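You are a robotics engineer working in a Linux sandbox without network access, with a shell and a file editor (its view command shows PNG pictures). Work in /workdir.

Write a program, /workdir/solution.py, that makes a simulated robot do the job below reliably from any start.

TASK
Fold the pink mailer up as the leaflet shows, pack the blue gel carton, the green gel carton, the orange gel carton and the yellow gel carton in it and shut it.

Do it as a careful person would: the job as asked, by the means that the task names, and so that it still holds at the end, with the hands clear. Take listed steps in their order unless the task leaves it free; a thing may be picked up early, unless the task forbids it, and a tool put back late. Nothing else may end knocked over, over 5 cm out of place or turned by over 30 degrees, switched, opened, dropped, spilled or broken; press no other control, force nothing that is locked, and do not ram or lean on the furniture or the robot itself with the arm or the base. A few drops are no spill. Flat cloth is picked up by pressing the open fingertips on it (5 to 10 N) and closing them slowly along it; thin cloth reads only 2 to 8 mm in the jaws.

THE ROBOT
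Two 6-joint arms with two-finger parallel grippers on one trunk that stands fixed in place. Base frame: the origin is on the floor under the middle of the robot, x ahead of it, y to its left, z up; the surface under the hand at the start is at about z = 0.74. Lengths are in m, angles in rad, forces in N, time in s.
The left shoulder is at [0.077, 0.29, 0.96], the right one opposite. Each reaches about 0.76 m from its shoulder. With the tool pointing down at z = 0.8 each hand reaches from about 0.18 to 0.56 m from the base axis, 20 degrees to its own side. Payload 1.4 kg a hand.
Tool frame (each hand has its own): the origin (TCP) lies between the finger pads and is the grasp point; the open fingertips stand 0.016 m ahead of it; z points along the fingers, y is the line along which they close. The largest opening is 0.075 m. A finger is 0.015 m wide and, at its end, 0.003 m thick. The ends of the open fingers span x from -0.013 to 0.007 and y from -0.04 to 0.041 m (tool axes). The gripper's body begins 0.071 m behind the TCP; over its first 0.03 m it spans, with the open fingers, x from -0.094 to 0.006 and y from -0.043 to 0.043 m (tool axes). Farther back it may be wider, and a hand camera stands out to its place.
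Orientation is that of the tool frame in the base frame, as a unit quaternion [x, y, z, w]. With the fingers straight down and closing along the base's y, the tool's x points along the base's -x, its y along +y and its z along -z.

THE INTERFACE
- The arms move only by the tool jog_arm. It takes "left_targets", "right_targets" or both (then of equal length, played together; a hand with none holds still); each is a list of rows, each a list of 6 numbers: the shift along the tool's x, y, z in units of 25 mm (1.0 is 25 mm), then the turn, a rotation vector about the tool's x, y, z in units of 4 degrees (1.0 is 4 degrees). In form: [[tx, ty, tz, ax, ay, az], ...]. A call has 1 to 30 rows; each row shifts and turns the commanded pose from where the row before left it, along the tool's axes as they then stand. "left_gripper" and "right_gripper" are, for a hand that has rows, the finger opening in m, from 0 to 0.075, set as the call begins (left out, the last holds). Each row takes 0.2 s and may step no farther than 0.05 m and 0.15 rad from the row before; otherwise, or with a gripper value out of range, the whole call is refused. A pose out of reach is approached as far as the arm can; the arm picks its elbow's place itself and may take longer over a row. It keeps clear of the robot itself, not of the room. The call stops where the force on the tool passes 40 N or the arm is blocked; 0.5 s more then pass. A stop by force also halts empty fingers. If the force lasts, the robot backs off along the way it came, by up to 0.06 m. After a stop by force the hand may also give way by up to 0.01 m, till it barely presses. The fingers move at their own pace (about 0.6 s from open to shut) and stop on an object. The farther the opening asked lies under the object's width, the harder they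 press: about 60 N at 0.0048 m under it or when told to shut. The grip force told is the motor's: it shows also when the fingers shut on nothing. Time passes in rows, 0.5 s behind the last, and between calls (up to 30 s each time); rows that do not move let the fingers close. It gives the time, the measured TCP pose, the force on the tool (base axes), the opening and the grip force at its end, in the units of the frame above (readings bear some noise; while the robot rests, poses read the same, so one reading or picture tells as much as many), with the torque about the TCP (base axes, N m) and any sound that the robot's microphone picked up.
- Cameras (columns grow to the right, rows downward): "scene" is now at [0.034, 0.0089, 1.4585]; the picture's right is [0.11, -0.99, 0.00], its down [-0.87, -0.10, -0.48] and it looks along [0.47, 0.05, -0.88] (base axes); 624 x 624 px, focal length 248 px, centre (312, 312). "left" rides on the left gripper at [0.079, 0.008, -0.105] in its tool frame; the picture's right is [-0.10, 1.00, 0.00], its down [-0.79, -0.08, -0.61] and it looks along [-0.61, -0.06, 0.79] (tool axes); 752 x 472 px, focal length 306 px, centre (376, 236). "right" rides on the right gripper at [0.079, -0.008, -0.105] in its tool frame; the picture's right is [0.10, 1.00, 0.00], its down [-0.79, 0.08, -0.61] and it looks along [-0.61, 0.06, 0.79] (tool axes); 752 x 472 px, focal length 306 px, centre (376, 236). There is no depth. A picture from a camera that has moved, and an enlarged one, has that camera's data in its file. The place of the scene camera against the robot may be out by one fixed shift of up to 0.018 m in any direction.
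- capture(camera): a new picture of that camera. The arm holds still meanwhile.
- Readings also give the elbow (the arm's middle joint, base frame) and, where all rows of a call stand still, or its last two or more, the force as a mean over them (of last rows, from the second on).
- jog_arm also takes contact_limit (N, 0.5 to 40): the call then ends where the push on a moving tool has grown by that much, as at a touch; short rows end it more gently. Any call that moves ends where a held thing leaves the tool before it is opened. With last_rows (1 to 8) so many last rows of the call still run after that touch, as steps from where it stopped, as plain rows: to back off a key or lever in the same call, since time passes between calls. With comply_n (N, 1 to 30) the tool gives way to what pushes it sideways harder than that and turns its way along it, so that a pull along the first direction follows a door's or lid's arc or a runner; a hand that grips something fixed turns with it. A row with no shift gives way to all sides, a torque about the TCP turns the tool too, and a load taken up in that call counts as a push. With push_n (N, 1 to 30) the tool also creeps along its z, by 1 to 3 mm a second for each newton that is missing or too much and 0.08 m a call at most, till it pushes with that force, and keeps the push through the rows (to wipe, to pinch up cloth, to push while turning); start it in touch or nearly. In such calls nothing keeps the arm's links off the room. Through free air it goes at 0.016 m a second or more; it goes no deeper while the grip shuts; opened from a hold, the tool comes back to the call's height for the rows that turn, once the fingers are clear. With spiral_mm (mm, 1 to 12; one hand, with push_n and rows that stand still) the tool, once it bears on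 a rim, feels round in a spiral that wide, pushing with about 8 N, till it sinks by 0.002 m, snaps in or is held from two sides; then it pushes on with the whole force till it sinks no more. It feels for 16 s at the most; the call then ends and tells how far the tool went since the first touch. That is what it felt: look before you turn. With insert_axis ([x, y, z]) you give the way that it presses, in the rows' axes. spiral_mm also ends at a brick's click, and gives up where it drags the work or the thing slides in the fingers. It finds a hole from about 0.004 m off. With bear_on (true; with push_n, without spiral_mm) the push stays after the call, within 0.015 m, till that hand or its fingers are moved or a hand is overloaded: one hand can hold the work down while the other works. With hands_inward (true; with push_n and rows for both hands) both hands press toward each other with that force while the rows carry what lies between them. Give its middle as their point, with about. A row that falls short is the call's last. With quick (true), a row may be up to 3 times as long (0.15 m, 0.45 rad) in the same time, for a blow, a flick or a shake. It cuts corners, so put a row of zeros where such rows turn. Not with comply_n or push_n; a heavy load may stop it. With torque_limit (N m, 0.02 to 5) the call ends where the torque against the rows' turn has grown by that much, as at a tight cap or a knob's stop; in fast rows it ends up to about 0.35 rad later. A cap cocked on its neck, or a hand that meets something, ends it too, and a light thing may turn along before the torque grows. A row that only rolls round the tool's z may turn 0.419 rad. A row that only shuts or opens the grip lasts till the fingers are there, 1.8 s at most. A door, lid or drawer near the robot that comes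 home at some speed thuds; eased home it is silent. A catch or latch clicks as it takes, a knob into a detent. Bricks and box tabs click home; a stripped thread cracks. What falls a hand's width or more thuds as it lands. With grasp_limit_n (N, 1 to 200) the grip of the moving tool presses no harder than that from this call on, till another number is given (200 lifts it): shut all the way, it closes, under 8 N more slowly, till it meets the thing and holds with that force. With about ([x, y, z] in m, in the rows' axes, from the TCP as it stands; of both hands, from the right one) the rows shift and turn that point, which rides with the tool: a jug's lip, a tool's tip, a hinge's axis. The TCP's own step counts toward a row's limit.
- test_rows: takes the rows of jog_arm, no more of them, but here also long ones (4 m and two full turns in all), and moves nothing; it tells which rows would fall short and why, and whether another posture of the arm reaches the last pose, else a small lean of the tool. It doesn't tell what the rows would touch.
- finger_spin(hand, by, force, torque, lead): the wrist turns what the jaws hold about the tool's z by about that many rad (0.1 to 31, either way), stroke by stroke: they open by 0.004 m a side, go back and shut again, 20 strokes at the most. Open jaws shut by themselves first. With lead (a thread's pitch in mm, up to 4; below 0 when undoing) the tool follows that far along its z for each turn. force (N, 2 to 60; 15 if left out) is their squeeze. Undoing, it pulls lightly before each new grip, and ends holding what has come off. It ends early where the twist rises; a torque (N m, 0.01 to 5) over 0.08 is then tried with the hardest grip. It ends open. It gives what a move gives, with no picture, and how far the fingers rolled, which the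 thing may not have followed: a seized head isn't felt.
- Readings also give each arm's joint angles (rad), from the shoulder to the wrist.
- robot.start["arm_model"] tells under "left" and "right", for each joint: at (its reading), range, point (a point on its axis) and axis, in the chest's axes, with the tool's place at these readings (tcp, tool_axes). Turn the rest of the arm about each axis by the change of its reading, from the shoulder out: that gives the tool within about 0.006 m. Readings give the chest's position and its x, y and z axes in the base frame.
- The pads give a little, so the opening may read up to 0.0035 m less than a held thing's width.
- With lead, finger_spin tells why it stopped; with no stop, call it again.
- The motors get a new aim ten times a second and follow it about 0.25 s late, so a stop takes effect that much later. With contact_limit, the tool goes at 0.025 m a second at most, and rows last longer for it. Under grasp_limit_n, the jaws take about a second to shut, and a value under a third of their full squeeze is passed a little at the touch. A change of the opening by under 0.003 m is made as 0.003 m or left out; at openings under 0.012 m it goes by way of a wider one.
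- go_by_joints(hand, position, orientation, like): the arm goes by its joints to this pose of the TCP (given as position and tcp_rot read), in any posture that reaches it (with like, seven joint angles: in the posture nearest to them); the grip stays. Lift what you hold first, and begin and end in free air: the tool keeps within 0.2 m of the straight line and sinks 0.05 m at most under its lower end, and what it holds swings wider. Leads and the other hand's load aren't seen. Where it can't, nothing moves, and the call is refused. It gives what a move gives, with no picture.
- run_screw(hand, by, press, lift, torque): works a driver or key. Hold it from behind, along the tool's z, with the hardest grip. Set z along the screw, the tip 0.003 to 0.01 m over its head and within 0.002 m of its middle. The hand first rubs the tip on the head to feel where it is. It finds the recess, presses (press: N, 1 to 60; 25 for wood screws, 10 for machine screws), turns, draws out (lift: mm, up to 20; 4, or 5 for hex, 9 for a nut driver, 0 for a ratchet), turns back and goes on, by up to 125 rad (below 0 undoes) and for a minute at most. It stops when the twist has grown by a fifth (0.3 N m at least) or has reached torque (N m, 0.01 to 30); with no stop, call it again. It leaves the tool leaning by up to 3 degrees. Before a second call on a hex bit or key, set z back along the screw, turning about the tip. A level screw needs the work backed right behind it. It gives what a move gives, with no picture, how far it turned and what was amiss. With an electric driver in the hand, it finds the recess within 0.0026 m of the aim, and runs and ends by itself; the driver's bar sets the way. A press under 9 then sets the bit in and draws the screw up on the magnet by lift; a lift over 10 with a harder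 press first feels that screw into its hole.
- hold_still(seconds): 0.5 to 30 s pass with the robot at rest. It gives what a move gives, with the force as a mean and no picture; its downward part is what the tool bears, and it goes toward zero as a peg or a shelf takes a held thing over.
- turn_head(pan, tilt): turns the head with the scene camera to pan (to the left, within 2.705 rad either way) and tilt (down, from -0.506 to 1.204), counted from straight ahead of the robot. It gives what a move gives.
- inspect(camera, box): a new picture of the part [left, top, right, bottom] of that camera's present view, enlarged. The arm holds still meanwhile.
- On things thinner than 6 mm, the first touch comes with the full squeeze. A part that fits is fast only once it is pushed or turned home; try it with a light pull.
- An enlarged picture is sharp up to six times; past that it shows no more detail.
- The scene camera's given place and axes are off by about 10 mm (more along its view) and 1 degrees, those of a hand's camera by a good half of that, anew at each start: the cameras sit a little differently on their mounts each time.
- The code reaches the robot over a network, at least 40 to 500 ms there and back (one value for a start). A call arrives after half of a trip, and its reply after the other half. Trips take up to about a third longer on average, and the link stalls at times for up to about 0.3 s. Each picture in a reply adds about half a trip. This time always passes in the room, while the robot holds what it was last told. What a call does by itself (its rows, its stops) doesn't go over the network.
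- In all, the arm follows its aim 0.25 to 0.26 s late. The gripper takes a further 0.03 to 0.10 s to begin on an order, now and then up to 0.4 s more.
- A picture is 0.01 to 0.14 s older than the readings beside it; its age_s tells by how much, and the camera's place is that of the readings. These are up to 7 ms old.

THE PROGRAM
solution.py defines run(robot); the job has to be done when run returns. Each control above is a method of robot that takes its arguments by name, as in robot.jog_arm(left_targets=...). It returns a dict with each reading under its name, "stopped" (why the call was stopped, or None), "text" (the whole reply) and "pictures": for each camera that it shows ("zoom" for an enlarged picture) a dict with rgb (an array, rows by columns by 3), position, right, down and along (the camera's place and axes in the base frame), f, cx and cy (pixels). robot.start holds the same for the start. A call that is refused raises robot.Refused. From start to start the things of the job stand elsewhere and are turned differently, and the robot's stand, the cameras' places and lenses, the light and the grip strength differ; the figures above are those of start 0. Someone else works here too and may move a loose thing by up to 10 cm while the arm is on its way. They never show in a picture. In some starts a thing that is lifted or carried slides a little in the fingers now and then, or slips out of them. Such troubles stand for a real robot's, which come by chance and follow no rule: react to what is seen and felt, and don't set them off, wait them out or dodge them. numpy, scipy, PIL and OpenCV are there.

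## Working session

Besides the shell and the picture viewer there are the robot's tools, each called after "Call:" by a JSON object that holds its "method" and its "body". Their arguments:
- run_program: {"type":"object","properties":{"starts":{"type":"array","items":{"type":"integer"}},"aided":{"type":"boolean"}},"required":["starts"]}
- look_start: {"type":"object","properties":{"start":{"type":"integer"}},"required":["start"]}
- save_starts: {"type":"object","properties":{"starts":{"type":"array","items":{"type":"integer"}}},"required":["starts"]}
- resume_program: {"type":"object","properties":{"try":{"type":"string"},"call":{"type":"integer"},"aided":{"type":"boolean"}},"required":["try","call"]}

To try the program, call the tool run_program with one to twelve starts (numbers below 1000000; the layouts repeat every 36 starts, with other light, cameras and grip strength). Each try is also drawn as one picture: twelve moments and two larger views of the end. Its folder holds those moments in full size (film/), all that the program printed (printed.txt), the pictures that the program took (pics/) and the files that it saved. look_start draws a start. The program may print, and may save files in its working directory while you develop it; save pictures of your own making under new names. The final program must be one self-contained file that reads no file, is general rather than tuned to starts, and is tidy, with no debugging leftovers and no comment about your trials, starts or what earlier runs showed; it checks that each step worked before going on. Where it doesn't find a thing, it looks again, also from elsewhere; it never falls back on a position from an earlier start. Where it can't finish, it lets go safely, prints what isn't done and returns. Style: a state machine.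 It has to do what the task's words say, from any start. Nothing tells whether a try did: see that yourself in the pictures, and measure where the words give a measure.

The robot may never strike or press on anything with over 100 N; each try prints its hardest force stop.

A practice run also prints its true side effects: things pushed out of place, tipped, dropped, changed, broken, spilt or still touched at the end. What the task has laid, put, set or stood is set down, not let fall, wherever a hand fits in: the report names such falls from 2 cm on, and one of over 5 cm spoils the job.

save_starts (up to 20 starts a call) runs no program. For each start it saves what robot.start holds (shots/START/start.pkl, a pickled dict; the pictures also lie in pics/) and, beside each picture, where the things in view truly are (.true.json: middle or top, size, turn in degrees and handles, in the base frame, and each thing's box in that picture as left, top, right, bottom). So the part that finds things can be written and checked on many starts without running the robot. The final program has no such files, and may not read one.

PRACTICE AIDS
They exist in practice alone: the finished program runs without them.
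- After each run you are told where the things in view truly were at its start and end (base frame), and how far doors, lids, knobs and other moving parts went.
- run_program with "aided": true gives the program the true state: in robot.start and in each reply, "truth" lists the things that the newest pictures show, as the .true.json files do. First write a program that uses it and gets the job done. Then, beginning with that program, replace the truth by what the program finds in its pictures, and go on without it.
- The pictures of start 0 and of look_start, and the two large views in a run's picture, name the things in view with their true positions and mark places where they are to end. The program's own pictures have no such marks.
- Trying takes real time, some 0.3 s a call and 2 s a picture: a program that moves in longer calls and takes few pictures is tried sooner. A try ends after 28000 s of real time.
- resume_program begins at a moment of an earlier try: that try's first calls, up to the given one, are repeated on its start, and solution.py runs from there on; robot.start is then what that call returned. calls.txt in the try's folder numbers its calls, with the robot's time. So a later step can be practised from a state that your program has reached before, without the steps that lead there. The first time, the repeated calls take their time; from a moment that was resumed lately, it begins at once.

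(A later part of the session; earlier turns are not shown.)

```bash
cd /workdir && cat src/20_card.py && cat src/60_hands.py
```

```text
# ---------------------------------------------------------------- the mailer
# Its own frame: u to the right, v from the front wall toward the lid, w up from the middle of the board.

BOARD = 2.8
HALF_DEPTH, HALF_WIDTH, WALL = 66.5, 108.3, 63.0
EAR_AT, WING_AT, LID_AT, TUCK_AT, LID_DEPTH = 105.0, 96.6, 129.5, 258.5, 129.0
EAR_SHAPE = [(105, 69.8), (163.5, 69.8), (167.2, 73.3), (167.2, 111.8), (142.2, 125.1), (105, 127.8)]
WING_SHAPE = [(96.6, 131.8), (106.1, 133.8), (115.5, 138.9), (124.8, 147.3), (134.1, 158.4), (143.3, 174.2),
              (150.6, 187.2), (150.6, 233.5), (96.6, 251.9)]
TUCK_SHAPE = [(92.4, 258.5), (92.4, 293), (90, 303.5), (83, 311.5), (71, 315)]
SIDES = {1: 'right', -1: 'left'}


class Panel:
    """A rigid part of the blank: its outline when flat and the crease that joins it to its parent."""

    def __init__(self, parent, hinge, outward, outline):
        self.parent = parent
        self.hinge = np.array([*hinge, 0.0])
        self.outward = np.array([*outward, 0.0])
        self.axis = np.cross(self.outward, UP)
        outline = np.array(outline, float)
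        edges = np.roll(outline, -1, 0) - outline
        if (outline[:, 0] * edges[:, 1] - outline[:, 1] * edges[:, 0]).sum() < 0:
            outline = outline[::-1]
            edges = np.roll(outline, -1, 0) - outline
        self.outline = np.c_[outline, np.zeros(len(outline))]
        self.normals = unit(np.c_[edges[:, 1], -edges[:, 0], np.zeros(len(outline))])
        self.offsets = (self.normals * self.outline).sum(1)
        self.middle = self.outline.mean(0)
        self.radius = np.linalg.norm(self.outline - self.middle, axis=1).max()


def make_panels():
    def rectangle(u0, u1, v0, v1):
        return [(u0, v0), (u1, v0), (u1, v1), (u0, v1)]

    panels = {
        'base': Panel(None, (0, 0), (0, 1), rectangle(-HALF_WIDTH, HALF_WIDTH, -HALF_DEPTH, HALF_DEPTH)),
        'front': Panel('base', (0, -HALF_DEPTH), (0, -1), rectangle(-EAR_AT, EAR_AT, -LID_AT, -HALF_DEPTH)),
        'back': Panel('base', (0, HALF_DEPTH), (0, 1), rectangle(-EAR_AT, EAR_AT, HALF_DEPTH, LID_AT)),
        'lid': Panel('back', (0, LID_AT), (0, 1), rectangle(-WING_AT, WING_AT, LID_AT, TUCK_AT)),
        'tuck': Panel('lid', (0, TUCK_AT), (0, 1), TUCK_SHAPE + [(-u, v) for u, v in TUCK_SHAPE[::-1]])}
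    for side, name in SIDES.items():
        for part, parent, at, shape in (
                ('front ear', 'front', EAR_AT, [(u, -v) for u, v in EAR_SHAPE]),
                ('back ear', 'back', EAR_AT, EAR_SHAPE),
                ('outer', 'base', HALF_WIDTH, rectangle(HALF_WIDTH, 171.3, -68, 68)),
                ('top', name + ' outer', 171.3, rectangle(171.3, 178.1, -64.4, 64.4)),
                ('inner', name + ' top', 178.1, [(178.1, -64.3), (238.9, -60.8), (238.9, 60.8), (178.1, 64.3)]),
                ('wing', 'lid', WING_AT, WING_SHAPE)):
            panels[f'{name} {part}'] = Panel(parent, (side * at, 0), (side, 0), [(side * u, v) for u, v in shape])
    return panels


PANELS = make_panels()


class Mailer:
    """Where the mailer lies and how far each crease is folded."""

    def __init__(self, place, axes, angles=None):
        self.place, self.axes = np.array(place, float), axes
        self.angles = {**dict.fromkeys(PANELS, 0.0), **(angles or {})}
        self.frames = {'base': (self.place, axes)}
        for name, panel in PANELS.items():
            if panel.parent:
                origin, parent_axes = self.frames[panel.parent]
                own_axes = parent_axes @ about(int(panel.axis[0] == 0), panel.axis.sum() * self.angles[name])
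                self.frames[name] = origin + (parent_axes - own_axes) @ panel.hinge, own_axes

    @classmethod
    def lying(cls, x, y, heading, angles=None):
        return cls((x, y, TABLE + BOARD / 2), about(2, heading), angles)

    @property
    def heading(self):
        return np.arctan2(self.axes[1, 0], self.axes[0, 0])

    def folded(self, angles):
        return Mailer(self.place, self.axes, {**self.angles, **angles})

    def point(self, name, flat):
        """Where points of a panel, given as on the flat blank, are now."""
        origin, axes = self.frames[name]
        return origin + np.asarray(flat, float) @ axes.T

    def way(self, name, flat):
        return np.asarray(flat, float) @ self.frames[name][1].T

    def distance(self, name, points):
        """Distance of points from a panel's surface."""
        panel, (origin, axes) = PANELS[name], self.frames[name]
        normals = np.vstack([panel.normals, UP]) @ axes.T
        offsets = np.append(panel.offsets, 0) + normals @ origin
        values = normals.astype(points.dtype) @ points.T - offsets[:, None].astype(points.dtype)
        return np.hypot(np.maximum(values[:-1].max(0), 0), values[-1]) - BOARD / 2
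# ---------------------------------------------------------------- carrying out the tracks

PARKED = np.array([1.2, -0.1, 1.9, 1.3, 0.0, 0.0])


class Hands:
    """Takes the arms along their plans."""

    def __init__(self, body):
        self.body, self.mailer, self.table, self.busy = body, None, Table(), []

    def arm(self, plan):
        return self.body.arms[plan.side < 0]

    def go(self, arm, q, room=32.0):
        scene = Scene(self.mailer, self.table, self.body.other(arm).balls())
        self.body.move(arm, timed(find_path(scene, arm.side, arm.opening, arm.aim, q, room), scene, arm.side, arm.opening))

    def park(self, arm):
        parked = PARKED * (arm.side, 1, 1, 1, 1, 1)
        if abs(arm.aim - parked).max() > 0.05:
            self.go(arm, parked)
            self.body.anchor(arm, arm.command)

    def slide(self, arm, corners, step=8.0, **options):
        """Take the fingertips along straight lines from where they are through some postures."""
        self.body.move(arm, straight([arm.aim, *corners], arm.side, step)[0], **options)

    def stay(self, arm, rows, force=None, spot=TIP, **options):
        self.body.move(arm, [arm.aim] * rows, force, spot, **options)

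    def draw_back(self, arm, distance):
        tcp, axes = tool_pose(arm.aim, arm.side)
        q = joints_for(tcp - distance * axes[:, 2], axes, arm.side)
        q = [q for q in (q, joints_for(tcp + distance * UP, axes, arm.side)) if joint_room(q) > 0]
        self.slide(arm, q[:1] or [arm.aim - (0, distance / 400, 0, 0, 0, 0)])

    def approach(self, plan):
        """Bring an arm to the first station of its plan."""
        arm = self.arm(plan)
        if arm not in self.busy:
            self.busy.append(arm)
            arm.opening = plan.track.stations[0].gap
            self.go(arm, plan.q[0])
        return arm

    def reach(self, plan):
        """Bring an arm to the second station of its plan."""
        arm = self.approach(plan)
        self.slide(arm, plan.q[1:2], grasp_limit_n=200)
        self.body.settle(arm)
        return arm

    def pry(self, plan):
        """Lift a flat panel by its edge far enough to leave it standing off the table."""
        arm, body, facts = self.reach(plan), self.body, plan.track.facts
        panel, width, inner = PANELS[facts['name']], facts['width'], facts['inner'][plan.ways[0]]
        tcp, axes = tool_pose(plan.q[2], arm.side)
        rolls = np.arange(0, facts['top'] + BOARD / width, 1.5 * DEG)
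        path = arm.posture(tcp + axes @ (TIP + inner),
                           turn(np.multiply.outer(rolls, self.mailer.way(panel.parent, panel.axis))) @ axes, TIP + inner)
        presses = np.outer(pry_press(facts['squeeze'], rolls), -UP)
        press = presses[0]
        body.move(arm, [plan.q[2]] * 3, press / 4, TIP - 0.3 * inner)
        arm.opening = width - 1
        self.stay(arm, 2, press / 4, TIP - 0.3 * inner)
        self.stay(arm, 4, np.outer([0.4, 0.7, 1, 1], press), TIP + 0.2 * inner)
        arm.opening = width - 16
        self.stay(arm, 4, press, TIP + 0.2 * inner, grasp_limit_n=facts['squeeze'])
        self.stay(arm, 3, press, TIP + np.outer([0.5, 0.8, 1], inner))
        self.note('shut', arm)  #DBG
        for part in np.array_split(np.arange(len(path)), 3):
            if arm.gap > arm.opening + 0.8:
                body.move(arm, path[part], presses[part], TIP + inner)
                press = presses[part[-1]]
                self.note('roll', arm)  #DBG
        if arm.gap > arm.opening + 0.8:
            body.wait(6)
        self.stay(arm, 5, np.outer([0.8, 0.6, 0.4, 0.2, 0.1], press), TIP + inner)
        arm.opening = min(arm.gap + 6, 75.0)
        self.stay(arm, 2)
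        self.draw_back(arm, 35.0)
        self.note('off', arm)  #DBG

    def pushes(self, plan, first, last, step=4.0):
        """Postures, forces and their spots for the rows from one station of a plan to another."""
        stations, ways = plan.track.stations[first:last + 1], plan.ways[first:last + 1]
        path, progress = straight(plan.q[np.r_[first:last + 1, last]], plan.side, step, step * 0.6 * DEG)
        forces = [np.zeros(3) if station.force is None else self.mailer.axes @ station.force for station in stations]
        return path, between(forces, progress), between([s.spot[way] for s, way in zip(stations, ways)], progress)

    def follow(self, plan, first, last, **options):
        self.body.move(self.arm(plan), *self.pushes(plan, first, last), **options)
        self.note('at %d' % last, self.arm(plan))  #DBG

    def steer(self, plan, first, last, rows=5):
        """Follow stations in short moves, and after each make up for what the card has pushed the arm aside."""
        arm, (path, forces, spots) = self.arm(plan), self.pushes(plan, first, last)
        start, end = (plan.track.stations[k].gap for k in (first, last))
        count = min(len(path), max(1 + len(path) // (rows + 1), int(abs(end - start) / 5)))
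        for part in np.array_split(np.arange(len(path)), count):
            gap = start + (end - start) * (part.mean() + 1) / len(path)
            arm.opening = 0.0 if gap < 6 else max(gap, 12.5)
            self.body.move(arm, path[part], forces[part], spots[part])
            arm.correct()
        self.note('at %d' % last, arm)  #DBG

    def relax(self, arm):
        for share in (0.5, 0.0):
            arm.bias = share * arm.bias
            self.stay(arm, 1)

    def pinch(self, arm, q, force=200):
        """Shut the fingers on a panel while going to a posture."""
        arm.opening = 0.0
        self.body.move(arm, np.r_[np.linspace(arm.aim, q, 4)[1:], [q] * 3], grasp_limit_n=force)
        self.note('pinch', arm)  #DBG
        if not 0.3 * BOARD < arm.gap < 3 * BOARD:
            raise Trouble('the fingers missed the card')

    def overfold(self, plan, force=200):
        """Pinch a wall and fold it far over, wait till its crease has given, bring it back and let go."""
        arm, top = self.reach(plan), len(plan.q) - 6
        self.pinch(arm, plan.q[2], force)
        for k in range(2, top, 2):
            self.follow(plan, k, min(k + 2, top))
        self.body.wait(9)
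        self.note('held', arm, True)  #DBG
        self.follow(plan, top, top + 4)
        arm.opening = plan.track.stations[-1].gap
        self.stay(arm, 2)
        self.slide(arm, plan.q[-1:])
        self.note('off', arm)  #DBG

    def hold(self, plan):
        """Press the mailer down, and follow the stations that are left with the same force."""
        arm, stations = self.reach(plan), plan.track.stations
        force, spot = stations[2].force, stations[2].spot[plan.ways[2]]
        self.slide(arm, plan.q[2:3], 4.0)
        self.note('touch', arm)  #DBG
        self.stay(arm, 6, np.outer([0.15, 0.3, 0.5, 0.75, 1, 1], force), spot)
        self.note('hold', arm)  #DBG
        for k in range(3, len(stations) - 1):
            force = force + np.clip(0.2 * arm.lag * (1, 1, 0), -1, 1)
            arm.opening = stations[k].gap
            self.body.move(arm, plan.q[k], force, spot)
            self.note('cinch', arm)  #DBG

    def unhold(self, plan):
        arm, station = self.arm(plan), plan.track.stations[2]
        self.stay(arm, 5, np.outer([0.75, 0.5, 0.3, 0.15, 0], station.force), station.spot[plan.ways[2]])
        self.slide(arm, plan.q[-1:])

    def work(self, action, plan, holder=None):
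        """Carry out a plan, with the other hand holding the mailer if there is a plan for that."""
        if holder:
            self.hold(holder)
        self.mailer = self.mailer.folded(plan.track.stations[0].mailer.angles)
        result = action(plan)
        self.mailer = self.mailer.folded(plan.track.stations[-1].mailer.angles)
        if holder:
            self.unhold(holder)
        return result

    def stroke(self, plan):
        """Push a panel far over with the fingertips and wait till its crease has given."""
        arm, top = self.reach(plan), len(plan.q) - 5
        for k in range(1, top, 3):
            self.steer(plan, k, min(k + 3, top))
        for _ in range(3):
            self.body.wait(2)
            arm.correct()
            self.stay(arm, 1, *[part[-1] for part in self.pushes(plan, top, top)[1:]])
        self.note('held', arm, True)  #DBG
        self.steer(plan, top, top + 3)
        self.relax(arm)
        self.slide(arm, plan.q[-1:])

    def roll(self, plan):
        """Roll a side flap over the ears and squeeze the double wall till its tabs have clicked."""
        arm, stations, self.body.heard = self.reach(plan), plan.track.stations, ''
        for k in range(1, len(stations) - 4):
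            self.steer(plan, k, k + 1)
            if np.linalg.norm(arm.lag) > 15:
                raise Trouble('the side wall is stuck')
        self.relax(arm)
        for squeeze in (6, 9, 6):
            if self.body.heard.count('click') < 2:
                self.seat(plan, squeeze)
        arm.opening = stations[-1].gap
        self.stay(arm, 2)
        self.slide(arm, plan.q[-2:])
        return self.body.heard.count('click') >= 2

    def seat(self, plan, squeeze):
        """Squeeze a double wall flat, then stroke it downward with a light grip."""
        arm, press = self.arm(plan), plan.track.stations[-3].force
        arm.opening = 0.0
        self.stay(arm, 4, grasp_limit_n=200)
        self.note('squeezed', arm)  #DBG
        self.stay(arm, 4, grasp_limit_n=squeeze)
        self.body.move(arm, np.linspace(arm.aim, plan.q[-3], 5)[1:], np.outer([0.4, 0.7, 1, 1], press))
        self.stay(arm, 4, np.outer([1, 0.7, 0.3, 0], press))
        self.note('seated', arm)  #DBG
        arm.opening = plan.track.stations[-1].gap
        self.stay(arm, 2)
        self.slide(arm, plan.q[-2:-1], grasp_limit_n=200)

    def close(self, plan):
        """Bring the lid down with its tuck flap bent in, and press it home."""
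        arm, home = self.reach(plan), len(plan.q) - 3
        for k in range(1, home):
            self.steer(plan, k, k + 1)
        self.body.wait(10)
        self.note('held', arm, True)  #DBG
        self.steer(plan, home, home + 1)
        self.relax(arm)
        self.slide(arm, plan.q[-1:])

    def drag(self, plan, end):
        """Slide the mailer over the table, by its front wall or by pressing on it."""
        arm, push = self.reach(plan), plan.track.stations[2].force
        if push is None:
            self.pinch(arm, plan.q[2])
            self.slide(arm, plan.q[3:-2], 6.0)
            self.body.settle(arm)
        else:
            self.slide(arm, plan.q[2:3], 4.0)
            self.stay(arm, 3, np.outer([0.4, 0.8, 1], push))
            path = straight(plan.q[2:-2], arm.side, 6.0)[0]
            for part in np.array_split(path, 1 + len(path) // 7) + [path[-1:]] * 2:
                self.body.move(arm, part, push)
                push = np.r_[np.clip(push + 0.15 * arm.lag, -5, 5)[:2], push[2]]
            self.note('pushed', arm)  #DBG
            self.stay(arm, 3, np.outer([0.6, 0.3, 0], push))
        self.mailer, arm.opening = end, plan.track.stations[-1].gap
        self.stay(arm, 2)
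        self.note('dragged', arm)  #DBG
        self.slide(arm, plan.q[-1:])

    def rake(self, plan):
        """Draw a carton sideways."""
        arm = self.reach(plan)
        self.slide(arm, plan.q[2:4], 3.0)
        self.body.settle(arm)
        self.slide(arm, plan.q[4:], 6.0)

    def carry(self, plan):
        """Take a carton, bring it to its place and set it down."""
        arm, stations, facts, way = self.arm(plan), plan.track.stations, plan.track.facts, plan.ways[0]
        load = np.c_[(CARTON_BALLS[:, :3] - facts['spot'][way]) @ facts['grip'][way] + TIP, CARTON_BALLS[:, 3]]
        scene = Scene(self.mailer, self.table, self.body.other(arm).balls(), load)
        path = timed(find_path(scene, arm.side, CARTON[1], plan.q[2], plan.q[3], 22.0), scene, arm.side, CARTON[1])
        self.slide(arm, plan.q[1:2], 5.0)
        self.body.settle(arm)
        arm.opening = 0.0
        self.stay(arm, 10, grasp_limit_n=CARTON_GRIP)
        self.note('grip', arm)  #DBG
        self.check_grip(arm)
        arm.load = load
        self.slide(arm, plan.q[2:3], 6.0)
        self.check_grip(arm)
        self.body.move(arm, path)
        self.slide(arm, plan.q[4:5], 6.0)
        self.body.settle(arm)
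        self.note('above', arm)  #DBG
        self.check_grip(arm)
        self.slide(arm, plan.q[5:6], 4.0)
        self.stay(arm, 2)
        self.note('down', arm)  #DBG
        arm.load, arm.opening = None, arm.gap + stations[5].gap - CARTON[1]
        self.stay(arm, 3)
        self.slide(arm, plan.q[6:], 6.0)

    @staticmethod
    def grips(arm):
        return CARTON[1] - 6 < arm.gap < CARTON[1] + 5

    def check_grip(self, arm):
        if not self.grips(arm):
            raise Trouble('the carton is not in the fingers')

    def let_go(self):
        """Set down what a hand holds, take all force off the card and draw the hands back, the last one to work first."""
        while self.busy:
            arm = self.busy.pop()
            load, arm.load, arm.bias, arm.aim = arm.load, None, np.zeros(6), arm.q
            self.stay(arm, 3)
            if load is not None and self.grips(arm):
                tcp, axes = arm.pose
                lower = joints_for(tcp - UP * (placed(load, tcp, axes)[:, 2].min() - TABLE - CARTON[2] / 2), axes, arm.side)
                if joint_room(lower) > 0:
                    with contextlib.suppress(Trouble):
                        self.slide(arm, [lower], 4.0, contact_limit=6)
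            arm.opening = min(arm.gap + 10, 75.0)
            self.stay(arm, 3)
            self.draw_back(arm, 40.0)

    def clear(self):
        """Take both hands away from the mailer, beginning with the one that came last."""
        for arm in self.busy[::-1] + list(self.body.arms):
            self.park(arm)
        self.busy = []
```

```bash
cd /workdir; grep -n "^def \|^class \|^[A-Z_]* = " src/37_moves.py
```

```text
5:FINGER_BACK = np.array([-30.0, 0.0, -16.0])
6:CREASE = 1.3
10:def kept(angle):
15:def combinations(*choices):
19:def tip_reach(axes, normal):
25:def on_outside(mailer, name, flat, axes):
38:def panel_spot(name, out, along):
44:def jaw_axes(closing, pointing, sign, lean):
51:def pry_press(squeeze, roll):
56:def pry_track(angles, name, length, places, top, squeeze=20.0):
80:def hold_track(shapes, spots):
91:def ear_names(side):
95:def cinch_track(angles, side):
117:def free_track(stations, **facts):
121:def push_station(mailer, name, spot, moments=None, away=0.0, back=0.0, deepest=14.0):
134:def stroke_stations(shapes, name, spots, moments, deepest=14.0):
141:def fold_angles(first, last):
146:def crease_moments(name, angles, rest):
154:def ear_track(angles, name, last):
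170:def stepping(count, steps, reach=1):
177:def pinch_ways(name, edges, pointing, slants, bends=(0.0,)):
200:def wall_stations(shapes, name, pinch, held, costs):
216:def front_track(angles, lead, last):
224:def back_track(angles, side, lead, last):
238:def flap_names(side):
242:def flap_ways(side):
248:def under(mailer, name, out, along, axes):
254:def flap_shape(mailer, side, degrees):
259:LIFT = [(8, 5, 28, 53, 0.8, 52), (22, 8, 32, 51, 1.6, 52), (43, 9, 34, 49, 1.8, 50), (63, 9, 35, 48, 1.9, 47),
262:ROLL = [(58, 53, 15, 34, 0.7, 54), (70, 55, 16, 34, 1.1, 53), (79, 53, 16, 34, 0.8, 50), (88, 51, 15, 34, 0.7, 45),
265:CURL_DEPTH = 6.5
268:def lift_track(angles, side, steepness):
284:def curl_track(angles, side, last):
308:def roll_track(angles, side, steepness):
333:def pinch_drag(angles):
341:def press_drag(angles):
351:def wing_track(angles, side, last):
361:def tuck_track(angles, last, lean):
385:CLOSING = [(15, 106, 22, 77, 42.5, 2.4, 3.8), (33, 108, 29, 67, 42.5, 2.8, 4.1), (50, 112, 37, 60, 42.5, 3.8, 4.8),
390:def closing_track(angles):
419:def shut_track(angles):
428:CARTON = np.array([85.0, 36.0, 36.0])
429:CARTON_PLACES = [(68.0, 12 * DEG), (-68.0, -12 * DEG), (23.0, 0.0), (-23.0, 0.0)]
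431:FETCH_GRIPS = [-24.0, -12.0, 0.0, 12.0], np.arange(-24, 25, 8) * DEG
432:CARTON_BALLS = np.array([(x, 0, 0, 24) for x in (-26, 0, 26)], float)
435:def carton_stations(mailer, carton, shifts, twists):
451:def pack_track(mailer, carton, place):
464:def fetch_track(mailer, carton, goal, end):
475:def rake_track(mailer, carton, way, distance):
```

```bash
cd /workdir && cat src/40_motion.py
```

```text
# ---------------------------------------------------------------- moving the arms

FLEX_PER_NM = np.array([0, 0, 0, 0.6, 0.6, 0.6]) * DEG
MOST_BIAS = np.array([0.06, 0.06, 0.06, 0.12, 0.12, 0.08])
STICTION = np.array([0.26, 0.70, 0.44, 0.41, 0.44, 0.40]) * DEG


class Arm:
    """One arm. Postures are true joint angles: the readings corrected by what its camera has shown."""

    def __init__(self, name, side):
        self.name, self.side = name, side
        self.offsets = np.zeros(6)
        self.reading = self.mount = self.command = self.aim = self.load = None
        self.gap = self.opening = 75.0
        self.lean, self.bias = np.zeros(6), np.zeros(6)

    def read(self, reply):
        angles = reply[self.name + '_joint angles']
        self.reading = np.array([-self.side * angles[0], angles[1], angles[3], angles[4],
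                                 self.side * (angles[5] - np.pi / 2), -self.side * angles[6]])
        self.gap = 1000 * reply[self.name + '_finger_gap']

    def true(self, reading):
        return reading + self.offsets - FLEX_PER_NM * gravity_load(reading)

    def as_read(self, q):
        return q - self.offsets + FLEX_PER_NM * gravity_load(q)

    @property
    def q(self):
        return self.true(self.reading)

    @property
    def pose(self):
        return tool_pose(self.q, self.side)

    @property
    def lag(self):
        """From where the fingertips are to where they are meant to be."""
        tcp, axes = tool_pose(self.aim, self.side)
        return tcp + axes @ TIP - self.point()

    def point(self, spot=TIP):
        tcp, axes = self.pose
        return tcp + axes @ spot

    def posture(self, point, axes, spot=TIP):
        """The posture that brings a spot of the tool to a point."""
        return joints_for(point - apply(axes, spot), axes, self.side)

    def balls(self):
        return arm_balls(self.q, self.side, self.gap)

    def camera(self, q):
        """The place and axes of the hand's camera in some postures."""
        tcp, axes = tool_pose(q, self.side)
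        return tcp + axes @ self.mount[0], axes @ self.mount[1]

    def commands(self, path, force=None, spot=TIP):
        """Commands that take the soft, sticking joints along a path while a spot of the tool pushes with a force."""
        leans = []
        for step in np.diff(np.vstack([self.aim, path]), axis=0):
            self.lean = np.clip(self.lean + step / (0.08 * DEG), -1, 1)
            leans.append(self.lean)
        self.aim = path[-1]
        commands = self.as_read(path) + STICTION * np.array(leans) + self.bias
        if force is not None:
            rates = spot_rates(path, self.side, np.reshape(spot, (-1, 1, 3)))
            commands = commands + apply(rates, np.asarray(force, float)) / STIFFNESS
        return commands

    def correct(self):
        """Push harder toward where the arm is meant to be, up to a limit."""
        error = self.aim - self.q
        self.bias = np.clip(self.bias + error - np.clip(error, -0.1 * DEG, 0.1 * DEG), -MOST_BIAS, MOST_BIAS)

    def rows_to(self, commands):
        """Rows of jog_arm that lead from the present command through the given ones."""
        places, axes = tool_pose(np.vstack([self.command, commands]), self.side)
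        back = np.swapaxes(axes[:-1], 1, 2)
        return np.c_[apply(back, np.diff(places, axis=0)) / 25, turn_vector(back @ axes[1:]) / (4 * DEG)].tolist()


class Body:
    """Both arms and the link to the robot."""

    def __init__(self, robot):
        self.robot = robot
        self.arms = self.left, self.right = Arm('left', 1), Arm('right', -1)
        self.heard = ''
        self.log = []  #DBG
        self.take(robot.start)
        for arm in self.arms:
            arm.command, arm.aim = arm.reading, arm.q

    def other(self, arm):
        return self.arms[arm is self.left]

    def take(self, reply):
        self.reply = reply
        self.heard += reply.get('heard') or ''
        for arm in self.arms:
            arm.read(reply)
            self.log.append((arm.name, arm.command, arm.reading, reply['t'], reply.get('stopped')))  #DBG

    def anchor(self, arm, reading):
        """Give the arm an absolute command, so that the rows start from a known pose."""
        tcp, axes = tool_pose(reading, arm.side)
        self.take(self.robot.go_by_joints(hand=arm.name, position=(tcp / 1000).tolist(),
                                          orientation=Rotation.from_matrix(axes).as_quat().tolist()))
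        arm.command, arm.aim, arm.lean = reading, arm.true(reading), np.zeros(6)

    def move(self, arm, path, force=None, spot=TIP, **options):
        self.send({arm: arm.commands(np.atleast_2d(path), force, spot)}, **options)

    def wait(self, seconds):
        self.take(self.robot.hold_still(seconds=seconds))

    def settle(self, arm, tolerance=0.7):
        """Nudge a free arm until its readings are where it is meant to be."""
        for _ in range(4):
            error = arm.aim - arm.q
            if np.linalg.norm(error * JOINT_REACH) < 1.5 * tolerance:
                break
            wrong = abs(error * JOINT_REACH) > tolerance / 2
            lean = np.where(wrong, np.sign(error), arm.lean)
            step = wrong * error + 0.85 * STICTION * (lean - arm.lean)
            arm.lean = lean
            self.send({arm: np.array([arm.command + step] * 2)})

    def send(self, commands, **options):
        """Play joint commands (one a row) for one or both arms."""
        count = max(map(len, commands.values()))
        commands = {arm: rows[np.minimum(np.arange(count), len(rows) - 1)] for arm, rows in commands.items()}
        sizes = np.max([np.linalg.norm(np.reshape(arm.rows_to(rows), (-1, 2, 3)), axis=2).max(1)
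                        for arm, rows in commands.items()], axis=0)
        clock = np.r_[0, np.cumsum(np.floor(sizes / 1.8) + 1)]
        ticks = np.arange(1, clock[-1] + 1)
        commands = {arm: np.stack([np.interp(ticks, clock, column) for column in np.vstack([arm.command, rows]).T], 1)
                    for arm, rows in commands.items()}
        for first in range(0, len(ticks), 30):
            call, parts = dict(options), {arm: rows[first:first + 30] for arm, rows in commands.items()}
            for arm, part in parts.items():
                call[arm.name + '_targets'], call[arm.name + '_gripper'] = arm.rows_to(part), arm.opening / 1000
                arm.command = part[-1]
            self.take(self.robot.jog_arm(**call))
            stopped = self.reply['stopped']
            if stopped and 'left the tool' in stopped and all(arm.load is None for arm in commands):
                row = first + int(re.search(r'row (\d+)', stopped)[1]) - 1
                rest = {arm: commands[arm][row:] if arm in commands else arm.command[None] for arm in self.arms}
                for arm in self.arms:
                    arm.command = arm.reading
                return self.send(rest, **options)
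            if stopped or 'short by' in self.reply['text']:
                for arm in self.arms if stopped else commands:
                    arm.command, arm.aim = arm.reading, arm.q
                raise Trouble(f"the arm was stopped: {stopped or self.reply['text']}")


def timed(path, scene, side, gap):
    """Postures along a path, one for each row; the rows are the shorter, the nearer the arm is to something."""
    fine = np.vstack([path[0]] + [joint_line(a, b, 5.0) for a, b in zip(path, path[1:])])
    step = np.clip(0.5 * minimum_filter1d(scene.room(fine[1:], side, gap, 80.0), 15), 9.0, 40.0)
    places, axes = tool_pose(fine, side)
    turns = np.linalg.norm(turn_vector(np.swapaxes(axes[:-1], 1, 2) @ axes[1:]), axis=1)
    cost = np.maximum(np.linalg.norm(np.diff(places, axis=0), axis=1) / step, turns / np.minimum(0.11, step / 150))
    clock = np.r_[0, np.cumsum(cost + 1e-9)]
    ticks = np.linspace(0, clock[-1], int(clock[-1]) + 2)[1:]
    return np.stack([np.interp(ticks, clock, column) for column in fine.T], 1)


def straight(corners, side, step, turn_step=3 * DEG):
    """Postures, one for each row, that take the fingertips along straight lines through some postures.

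    Also gives for each how many corners lie behind it.
    """
    tcp, axes = tool_pose(np.asarray(corners), side)
    tips, turns = tcp + axes @ TIP, turn_vector(np.swapaxes(axes[:-1], 1, 2) @ axes[1:])
    rows = np.maximum(np.linalg.norm(np.diff(tips, axis=0), axis=1) / step, np.linalg.norm(turns, axis=1) / turn_step)
    clock = np.r_[0, np.cumsum(rows + 1e-6)]
    progress = np.interp(np.linspace(0, clock[-1], int(clock[-1]) + 2)[1:], clock, np.arange(len(tips)))
    k = np.minimum(progress.astype(int), len(turns) - 1)
    share = (progress - k)[:, None]
    axes = axes[k] @ turn(turns[k] * share)
    path = joints_for(tips[k] + share * (tips[k + 1] - tips[k]) - axes @ TIP, axes, side)
    return np.where(np.isnan(path), np.asarray(corners)[k + 1], path), progress


def between(values, progress):
    values = np.asarray(values, float)
    return np.stack([np.interp(progress, np.arange(len(values)), column) for column in values.T], -1)
```

```bash
cd /workdir && sed -n 236,332p src/37_moves.py; cat src/38_steps.py
```

```text
def flap_names(side):
    return [f'{SIDES[side]} {part}' for part in ('outer', 'top', 'inner')]


def flap_ways(side):
    """Upright tools that close across a side flap, their places along it and their costs."""
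    sign, lean, along = combinations([1, -1], np.arange(-40, 41, 8) * DEG, [-30.0, -20.0, -10.0, 0.0, 10.0])
    return jaw_axes(np.array([side, 0.0, 0.0]), -UP, sign, lean), along, lean ** 2


def under(mailer, name, out, along, axes):
    """Where a fingertip is when it touches the outside of a panel."""
    normal = mailer.way(name, UP)
    return mailer.point(name, panel_spot(name, out, along)) - normal * (BOARD / 2 + tip_reach(axes, normal))


def flap_shape(mailer, side, degrees):
    return mailer.folded(dict(zip(flap_names(side), np.array(degrees) * DEG)))


# Angles of the outer wall, its top and the inner wall; how far out on the last the finger lies; its push; the tool's tilt.
LIFT = [(8, 5, 28, 53, 0.8, 52), (22, 8, 32, 51, 1.6, 52), (43, 9, 34, 49, 1.8, 50), (63, 9, 35, 48, 1.9, 47),
        (79, 9, 35, 48, 2.0, 44), (88, 10, 37, 48, 2.3, 42), (76, 7, 31, 48, 1.5, 44), (63, 3, 25, 48, 0.8, 46),
        (51, 0, 19, 48, 0, 48)]
ROLL = [(58, 53, 15, 34, 0.7, 54), (70, 55, 16, 34, 1.1, 53), (79, 53, 16, 34, 0.8, 50), (88, 51, 15, 34, 0.7, 45),
        (90, 64, 21, 34, 2.6, 37), (90, 76, 28, 34, 4.2, 28), (90, 86, 36, 35, 5.0, 17), (90, 88, 52, 42, 4.0, 6),
        (90, 88, 62, 48, 3.4, 0), (90, 86, 76, 50, 3.4, 0), (90, 70, 110, 51, 0, 0)]
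CURL_DEPTH = 6.5


def lift_track(angles, side, steepness):
    """The shut fingers go under a side flap and stand its outer wall up."""
    names = flap_names(side)
    mailer, inner, (upright, along, cost) = at_origin(angles), names[2], flap_ways(side)
    panel, edge, stations = PANELS[inner], 61 * np.cos(angles[inner]), []
    axes = turn(-steepness * LIFT[0][-1] * DEG * panel.axis) @ upright
    for out, height in ((edge + 26, 24), (edge + 14, 4), (edge - 8, 2.5)):
        tips = panel_spot(inner, out, along) + UP * (TABLE + height + tip_reach(axes, UP))
        stations.append(Station(mailer, tips, axes, touch=height < 20, held=names if out < edge else [], cost=cost))
    for *folds, out, push, tilt in LIFT:
        shape, axes = flap_shape(mailer, side, folds), turn(-steepness * tilt * DEG * panel.axis) @ upright
        tips = under(shape, inner, out, along, axes)
        stations.append(Station(shape, tips, axes, held=names, force=push * shape.way(inner, UP)))
    return Track(stations + [Station(shape, tips + 20 * panel.outward - 20 * axes[:, :, 2], axes, touch=False)])


def curl_track(angles, side, last):
    """The fingers take a raised side flap down to its top strip, so that only the strip's outer crease can give."""
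    names = outer, top, inner = flap_names(side)
    mailer, panel = at_origin(angles), PANELS[inner]
    sign, slant, along = combinations([1, -1], np.arange(-32, 33, 8) * DEG, [-40.0, -20.0, 0.0, 20.0, 40.0])
    grip = jaw_axes(UP, -panel.outward, sign, slant)

    def pinch(shape, back=0.0):
        axes = shape.frames[inner][1] @ grip
        return shape.point(inner, panel_spot(inner, 5.5 * abs(np.sin(slant)) - CURL_DEPTH, along)) - back * axes[:, :, 2], axes

    stations = [Station(mailer, *pinch(mailer, 90.0), 28.0, touch=False, cost=4 * slant ** 2),
                Station(mailer, *pinch(mailer), 28.0, held=names)]
    folds = fold_angles(angles[top] + angles[inner] - 8 * DEG, last)
    for angle, moment in zip(folds, crease_moments(top, folds, angles[top])):
        shape = mailer.folded({outer: angles[outer] - 0.12 * (angle - folds[0]), top: angle, inner: 8 * DEG})
        tips, axes = pinch(shape)
        foot = shape.point(outer, panel_spot(outer, np.zeros(len(along)), along))
        stations.append(Station(shape, tips, axes, BOARD, held=names, spot=TIP + apply(np.swapaxes(axes, 1, 2), foot - tips),
                                force=-UP * 0.9 * moment / (WALL * np.cos(shape.angles[outer]))))
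    return Track(stations + [Station(shape, *pinch(shape), 20.0, held=names),
                             Station(shape, *pinch(shape, 90.0), 20.0, touch=False)])


def roll_track(angles, side, steepness):
    """One finger stands the outer wall up; the other rolls the curled flap over the ears and down inside."""
    names = outer, top, inner = flap_names(side)
    mailer, panel, (upright, along, cost) = at_origin(angles), PANELS[inner], flap_ways(side)
    held = names + ear_names(side)
    rest = [angles[name] / DEG for name in names]
    stations = []
    for *folds, out, push, tilt in [(*rest, 34, 0.0, 54)] + ROLL:
        shape = flap_shape(mailer, side, folds)
        tilted = turn(-tilt * DEG * np.interp(sum(folds), [130, 190], [steepness, 1]) * panel.axis)
        axes, across, normal = tilted @ upright, tilted @ panel.outward, shape.way(outer, UP)
        tips, gap, prop = under(shape, inner, out, along, axes), 44.0, 0.0
        if folds[0] > 65:
            gap = (BOARD / 2 + (tips.mean(0) - shape.point(outer, PANELS[outer].hinge)) @ normal) / -(across @ normal)
            prop = (3.9 * (folds[0] - 46) - push * (out + WALL * np.cos(sum(folds[1:]) * DEG))) / 58 * (push > 0)
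        tips = tips + across * gap / 2
        if not stations:
            away = -shape.way(inner, UP)
            stations = [Station(shape, tips + 15 * away - 30 * axes[:, :, 2], axes, gap, touch=False, cost=cost),
                        Station(shape, tips + 8 * away, axes, gap)]
        stations.append(Station(shape, tips, axes, gap, held=held, force=push * shape.way(inner, UP) + prop * normal))
    return Track(stations + [Station(shape, tips - UP * 8, axes, gap, held=held, force=-UP * SEAT_PRESS),
                             Station(shape, tips, axes, 24.0, held=held), Station(shape, tips + UP * 70, axes, 24.0, touch=False)])


# ---------------------------------------------------------------- the folding steps and their order


def with_holder(track, us, vs):
    count = len(track.stations)
    shapes = [track.stations[k].mailer for k in (0, count // 3, count // 2, count - 5, count - 1)]
    return track, hold_track(shapes, [(u, v) for u in us for v in vs])


class Step(namedtuple('Step', 'kind side name', defaults=(0, None))):
    """One act of folding, on some side of the mailer or on a named panel."""

    def __str__(self):
        return f"{self.kind} ({self.name or SIDES.get(self.side, 'middle')})"

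    def choices(self, angles):
        """The ways to do it: each a track for the working arm and, where the mailer has to be held, one for the other."""
        kind, side, name = self
        away = [-side * u for u in (70, 45, 20)], [-30, 0, 30]
        if kind == 'pry front':
            return [(pry_track(angles, 'front', 63.0, [-90.0, -60, -30, 30, 60, 90], 45 * DEG), None)]
        if kind == 'fold front':
            return [(front_track(angles, lead * DEG, OVERFOLD), None) for lead in (0, 15, 30, 45)]
        if kind == 'pry ear':
            return [(pry_track(angles, name, 62.2, [85.0, 92, 100], 48 * DEG, 12.0), None)]
        if kind == 'raise back':
            return [(back_track(angles, side, 0.0, 62 * DEG), None)]
        if kind == 'fold back':
            return [(back_track(angles, side, lead * DEG, OVERFOLD - DEG), None) for lead in (0, 20)]
        if kind == 'pry side':
            return [(pry_track(angles, name, 60.8, [-12.0, 0, 12], 40 * DEG, 15.0), None),
                    (pry_track(angles, name, 63.6, [-35.0, 35], 40 * DEG, 15.0), None)]
        if kind == 'fold ear':
            return [with_holder(ear_track(angles, name, 150 * DEG), [-70, -35, 0, 35, 70], [-30, 0, 30])]
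        if kind == 'lift side':
            return [with_holder(lift_track(angles, side, steepness), *away) for steepness in (1, 0.85)]
        if kind == 'curl side':
            return [(curl_track(angles, side, 83 * DEG), None)]
        if kind == 'roll first side':
            upright, cinch = {**angles, 'front': 91 * DEG, 'back': 91 * DEG}, cinch_track(angles, -side)
            return [(roll_track(upright, side, steepness), cinch) for steepness in (1, 0.85)]
        if kind == 'roll side':
            return [with_holder(roll_track(angles, side, steepness), *away) for steepness in (1, 0.85)]
        if kind == 'fold tuck':
            return [with_holder(tuck_track(angles, 122 * DEG, lean * DEG), [-70, -35, 0, 35, 70], [-35, -10]) for lean in (32, 42)]
        if kind == 'fold wing':
            return [with_holder(wing_track(angles, side, 148 * DEG), [-35 * side, 0, 35 * side, 70 * side], [-30, 0, 30])]
        return [(closing_track(angles) if kind == 'close' else shut_track(angles), None)]

    def outcome(self):
        """The angles that it is meant to leave."""
        kind, side, name = self
        outer, top, inner = flap_names(side or 1)
        seated = {outer: 90, top: 82, inner: 98, 'front': 89, 'back': 89}
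        degrees = {'pry front': {'front': 23}, 'fold front': {'front': 82}, 'pry ear': {name: 24},
                   'raise back': {name: 30, 'back': 32}, 'fold back': {name: 4, 'back': 80}, 'pry side': {name: 19},
                   'fold ear': {name: 89}, 'lift side': {outer: 51, inner: 19}, 'curl side': {outer: 45, top: 47, inner: 15},
                   'roll first side': seated, 'roll side': seated, 'fold tuck': {'tuck': 66, 'lid': -16},
                   'fold wing': {name: 89}, 'close': {'lid': 90, 'tuck': 90}, 'shut': {'lid': 90, 'tuck': 90}}[kind]
        return {panel: angle * DEG for panel, angle in degrees.items()}


def wall_steps(degrees, tries):
    if degrees['front'] < 72 - 5 * tries[Step('fold front')]:
        return [Step('pry front' if degrees['front'] < 13 else 'fold front')]
    ears = [(side, ear_names(side)[1]) for side in SIDES]
    if degrees['back'] < 72 - 5 * sum(tries[Step('fold back', *ear)] for ear in ears):
        if degrees['back'] > 18:
            return [Step('fold back', *ear) for ear in ears]
        return [Step('raise back', *ear) for ear in ears if degrees[ear[1]] > 13] or [Step('pry ear', *ear) for ear in ears]
    return []


def side_steps(degrees, tries, seated):
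    flat = [side for side in SIDES if degrees[flap_names(side)[0]] < 25 and side not in seated]
    pries = [Step('pry side', side, flap_names(side)[2]) for side in flat if sum(map(degrees.get, flap_names(side))) < 12]
    ears = [[step for step in (Step('fold ear', side, ear_names(side)[wall]) for side in flat)
             if degrees[step.name] < 84 - 4 * tries[step]] for wall in (1, 0)]
    begun = [Step('curl side' if degrees[flap_names(side)[1]] < 30 else 'roll side' if seated else 'roll first side', side)
             for side in SIDES if side not in flat and side not in seated]
    return begun or pries or ears[0] + ears[1] or [Step('lift side', side) for side in flat[:1]]


def lid_steps(degrees, tries):
    if degrees['tuck'] < 50 - 8 * tries[Step('fold tuck')]:
        return [Step('fold tuck')]
    wings = [Step('fold wing', side, f'{name} wing') for side, name in SIDES.items()]
    return [step for step in wings if degrees[step.name] < 84 - 4 * tries[step]]
```

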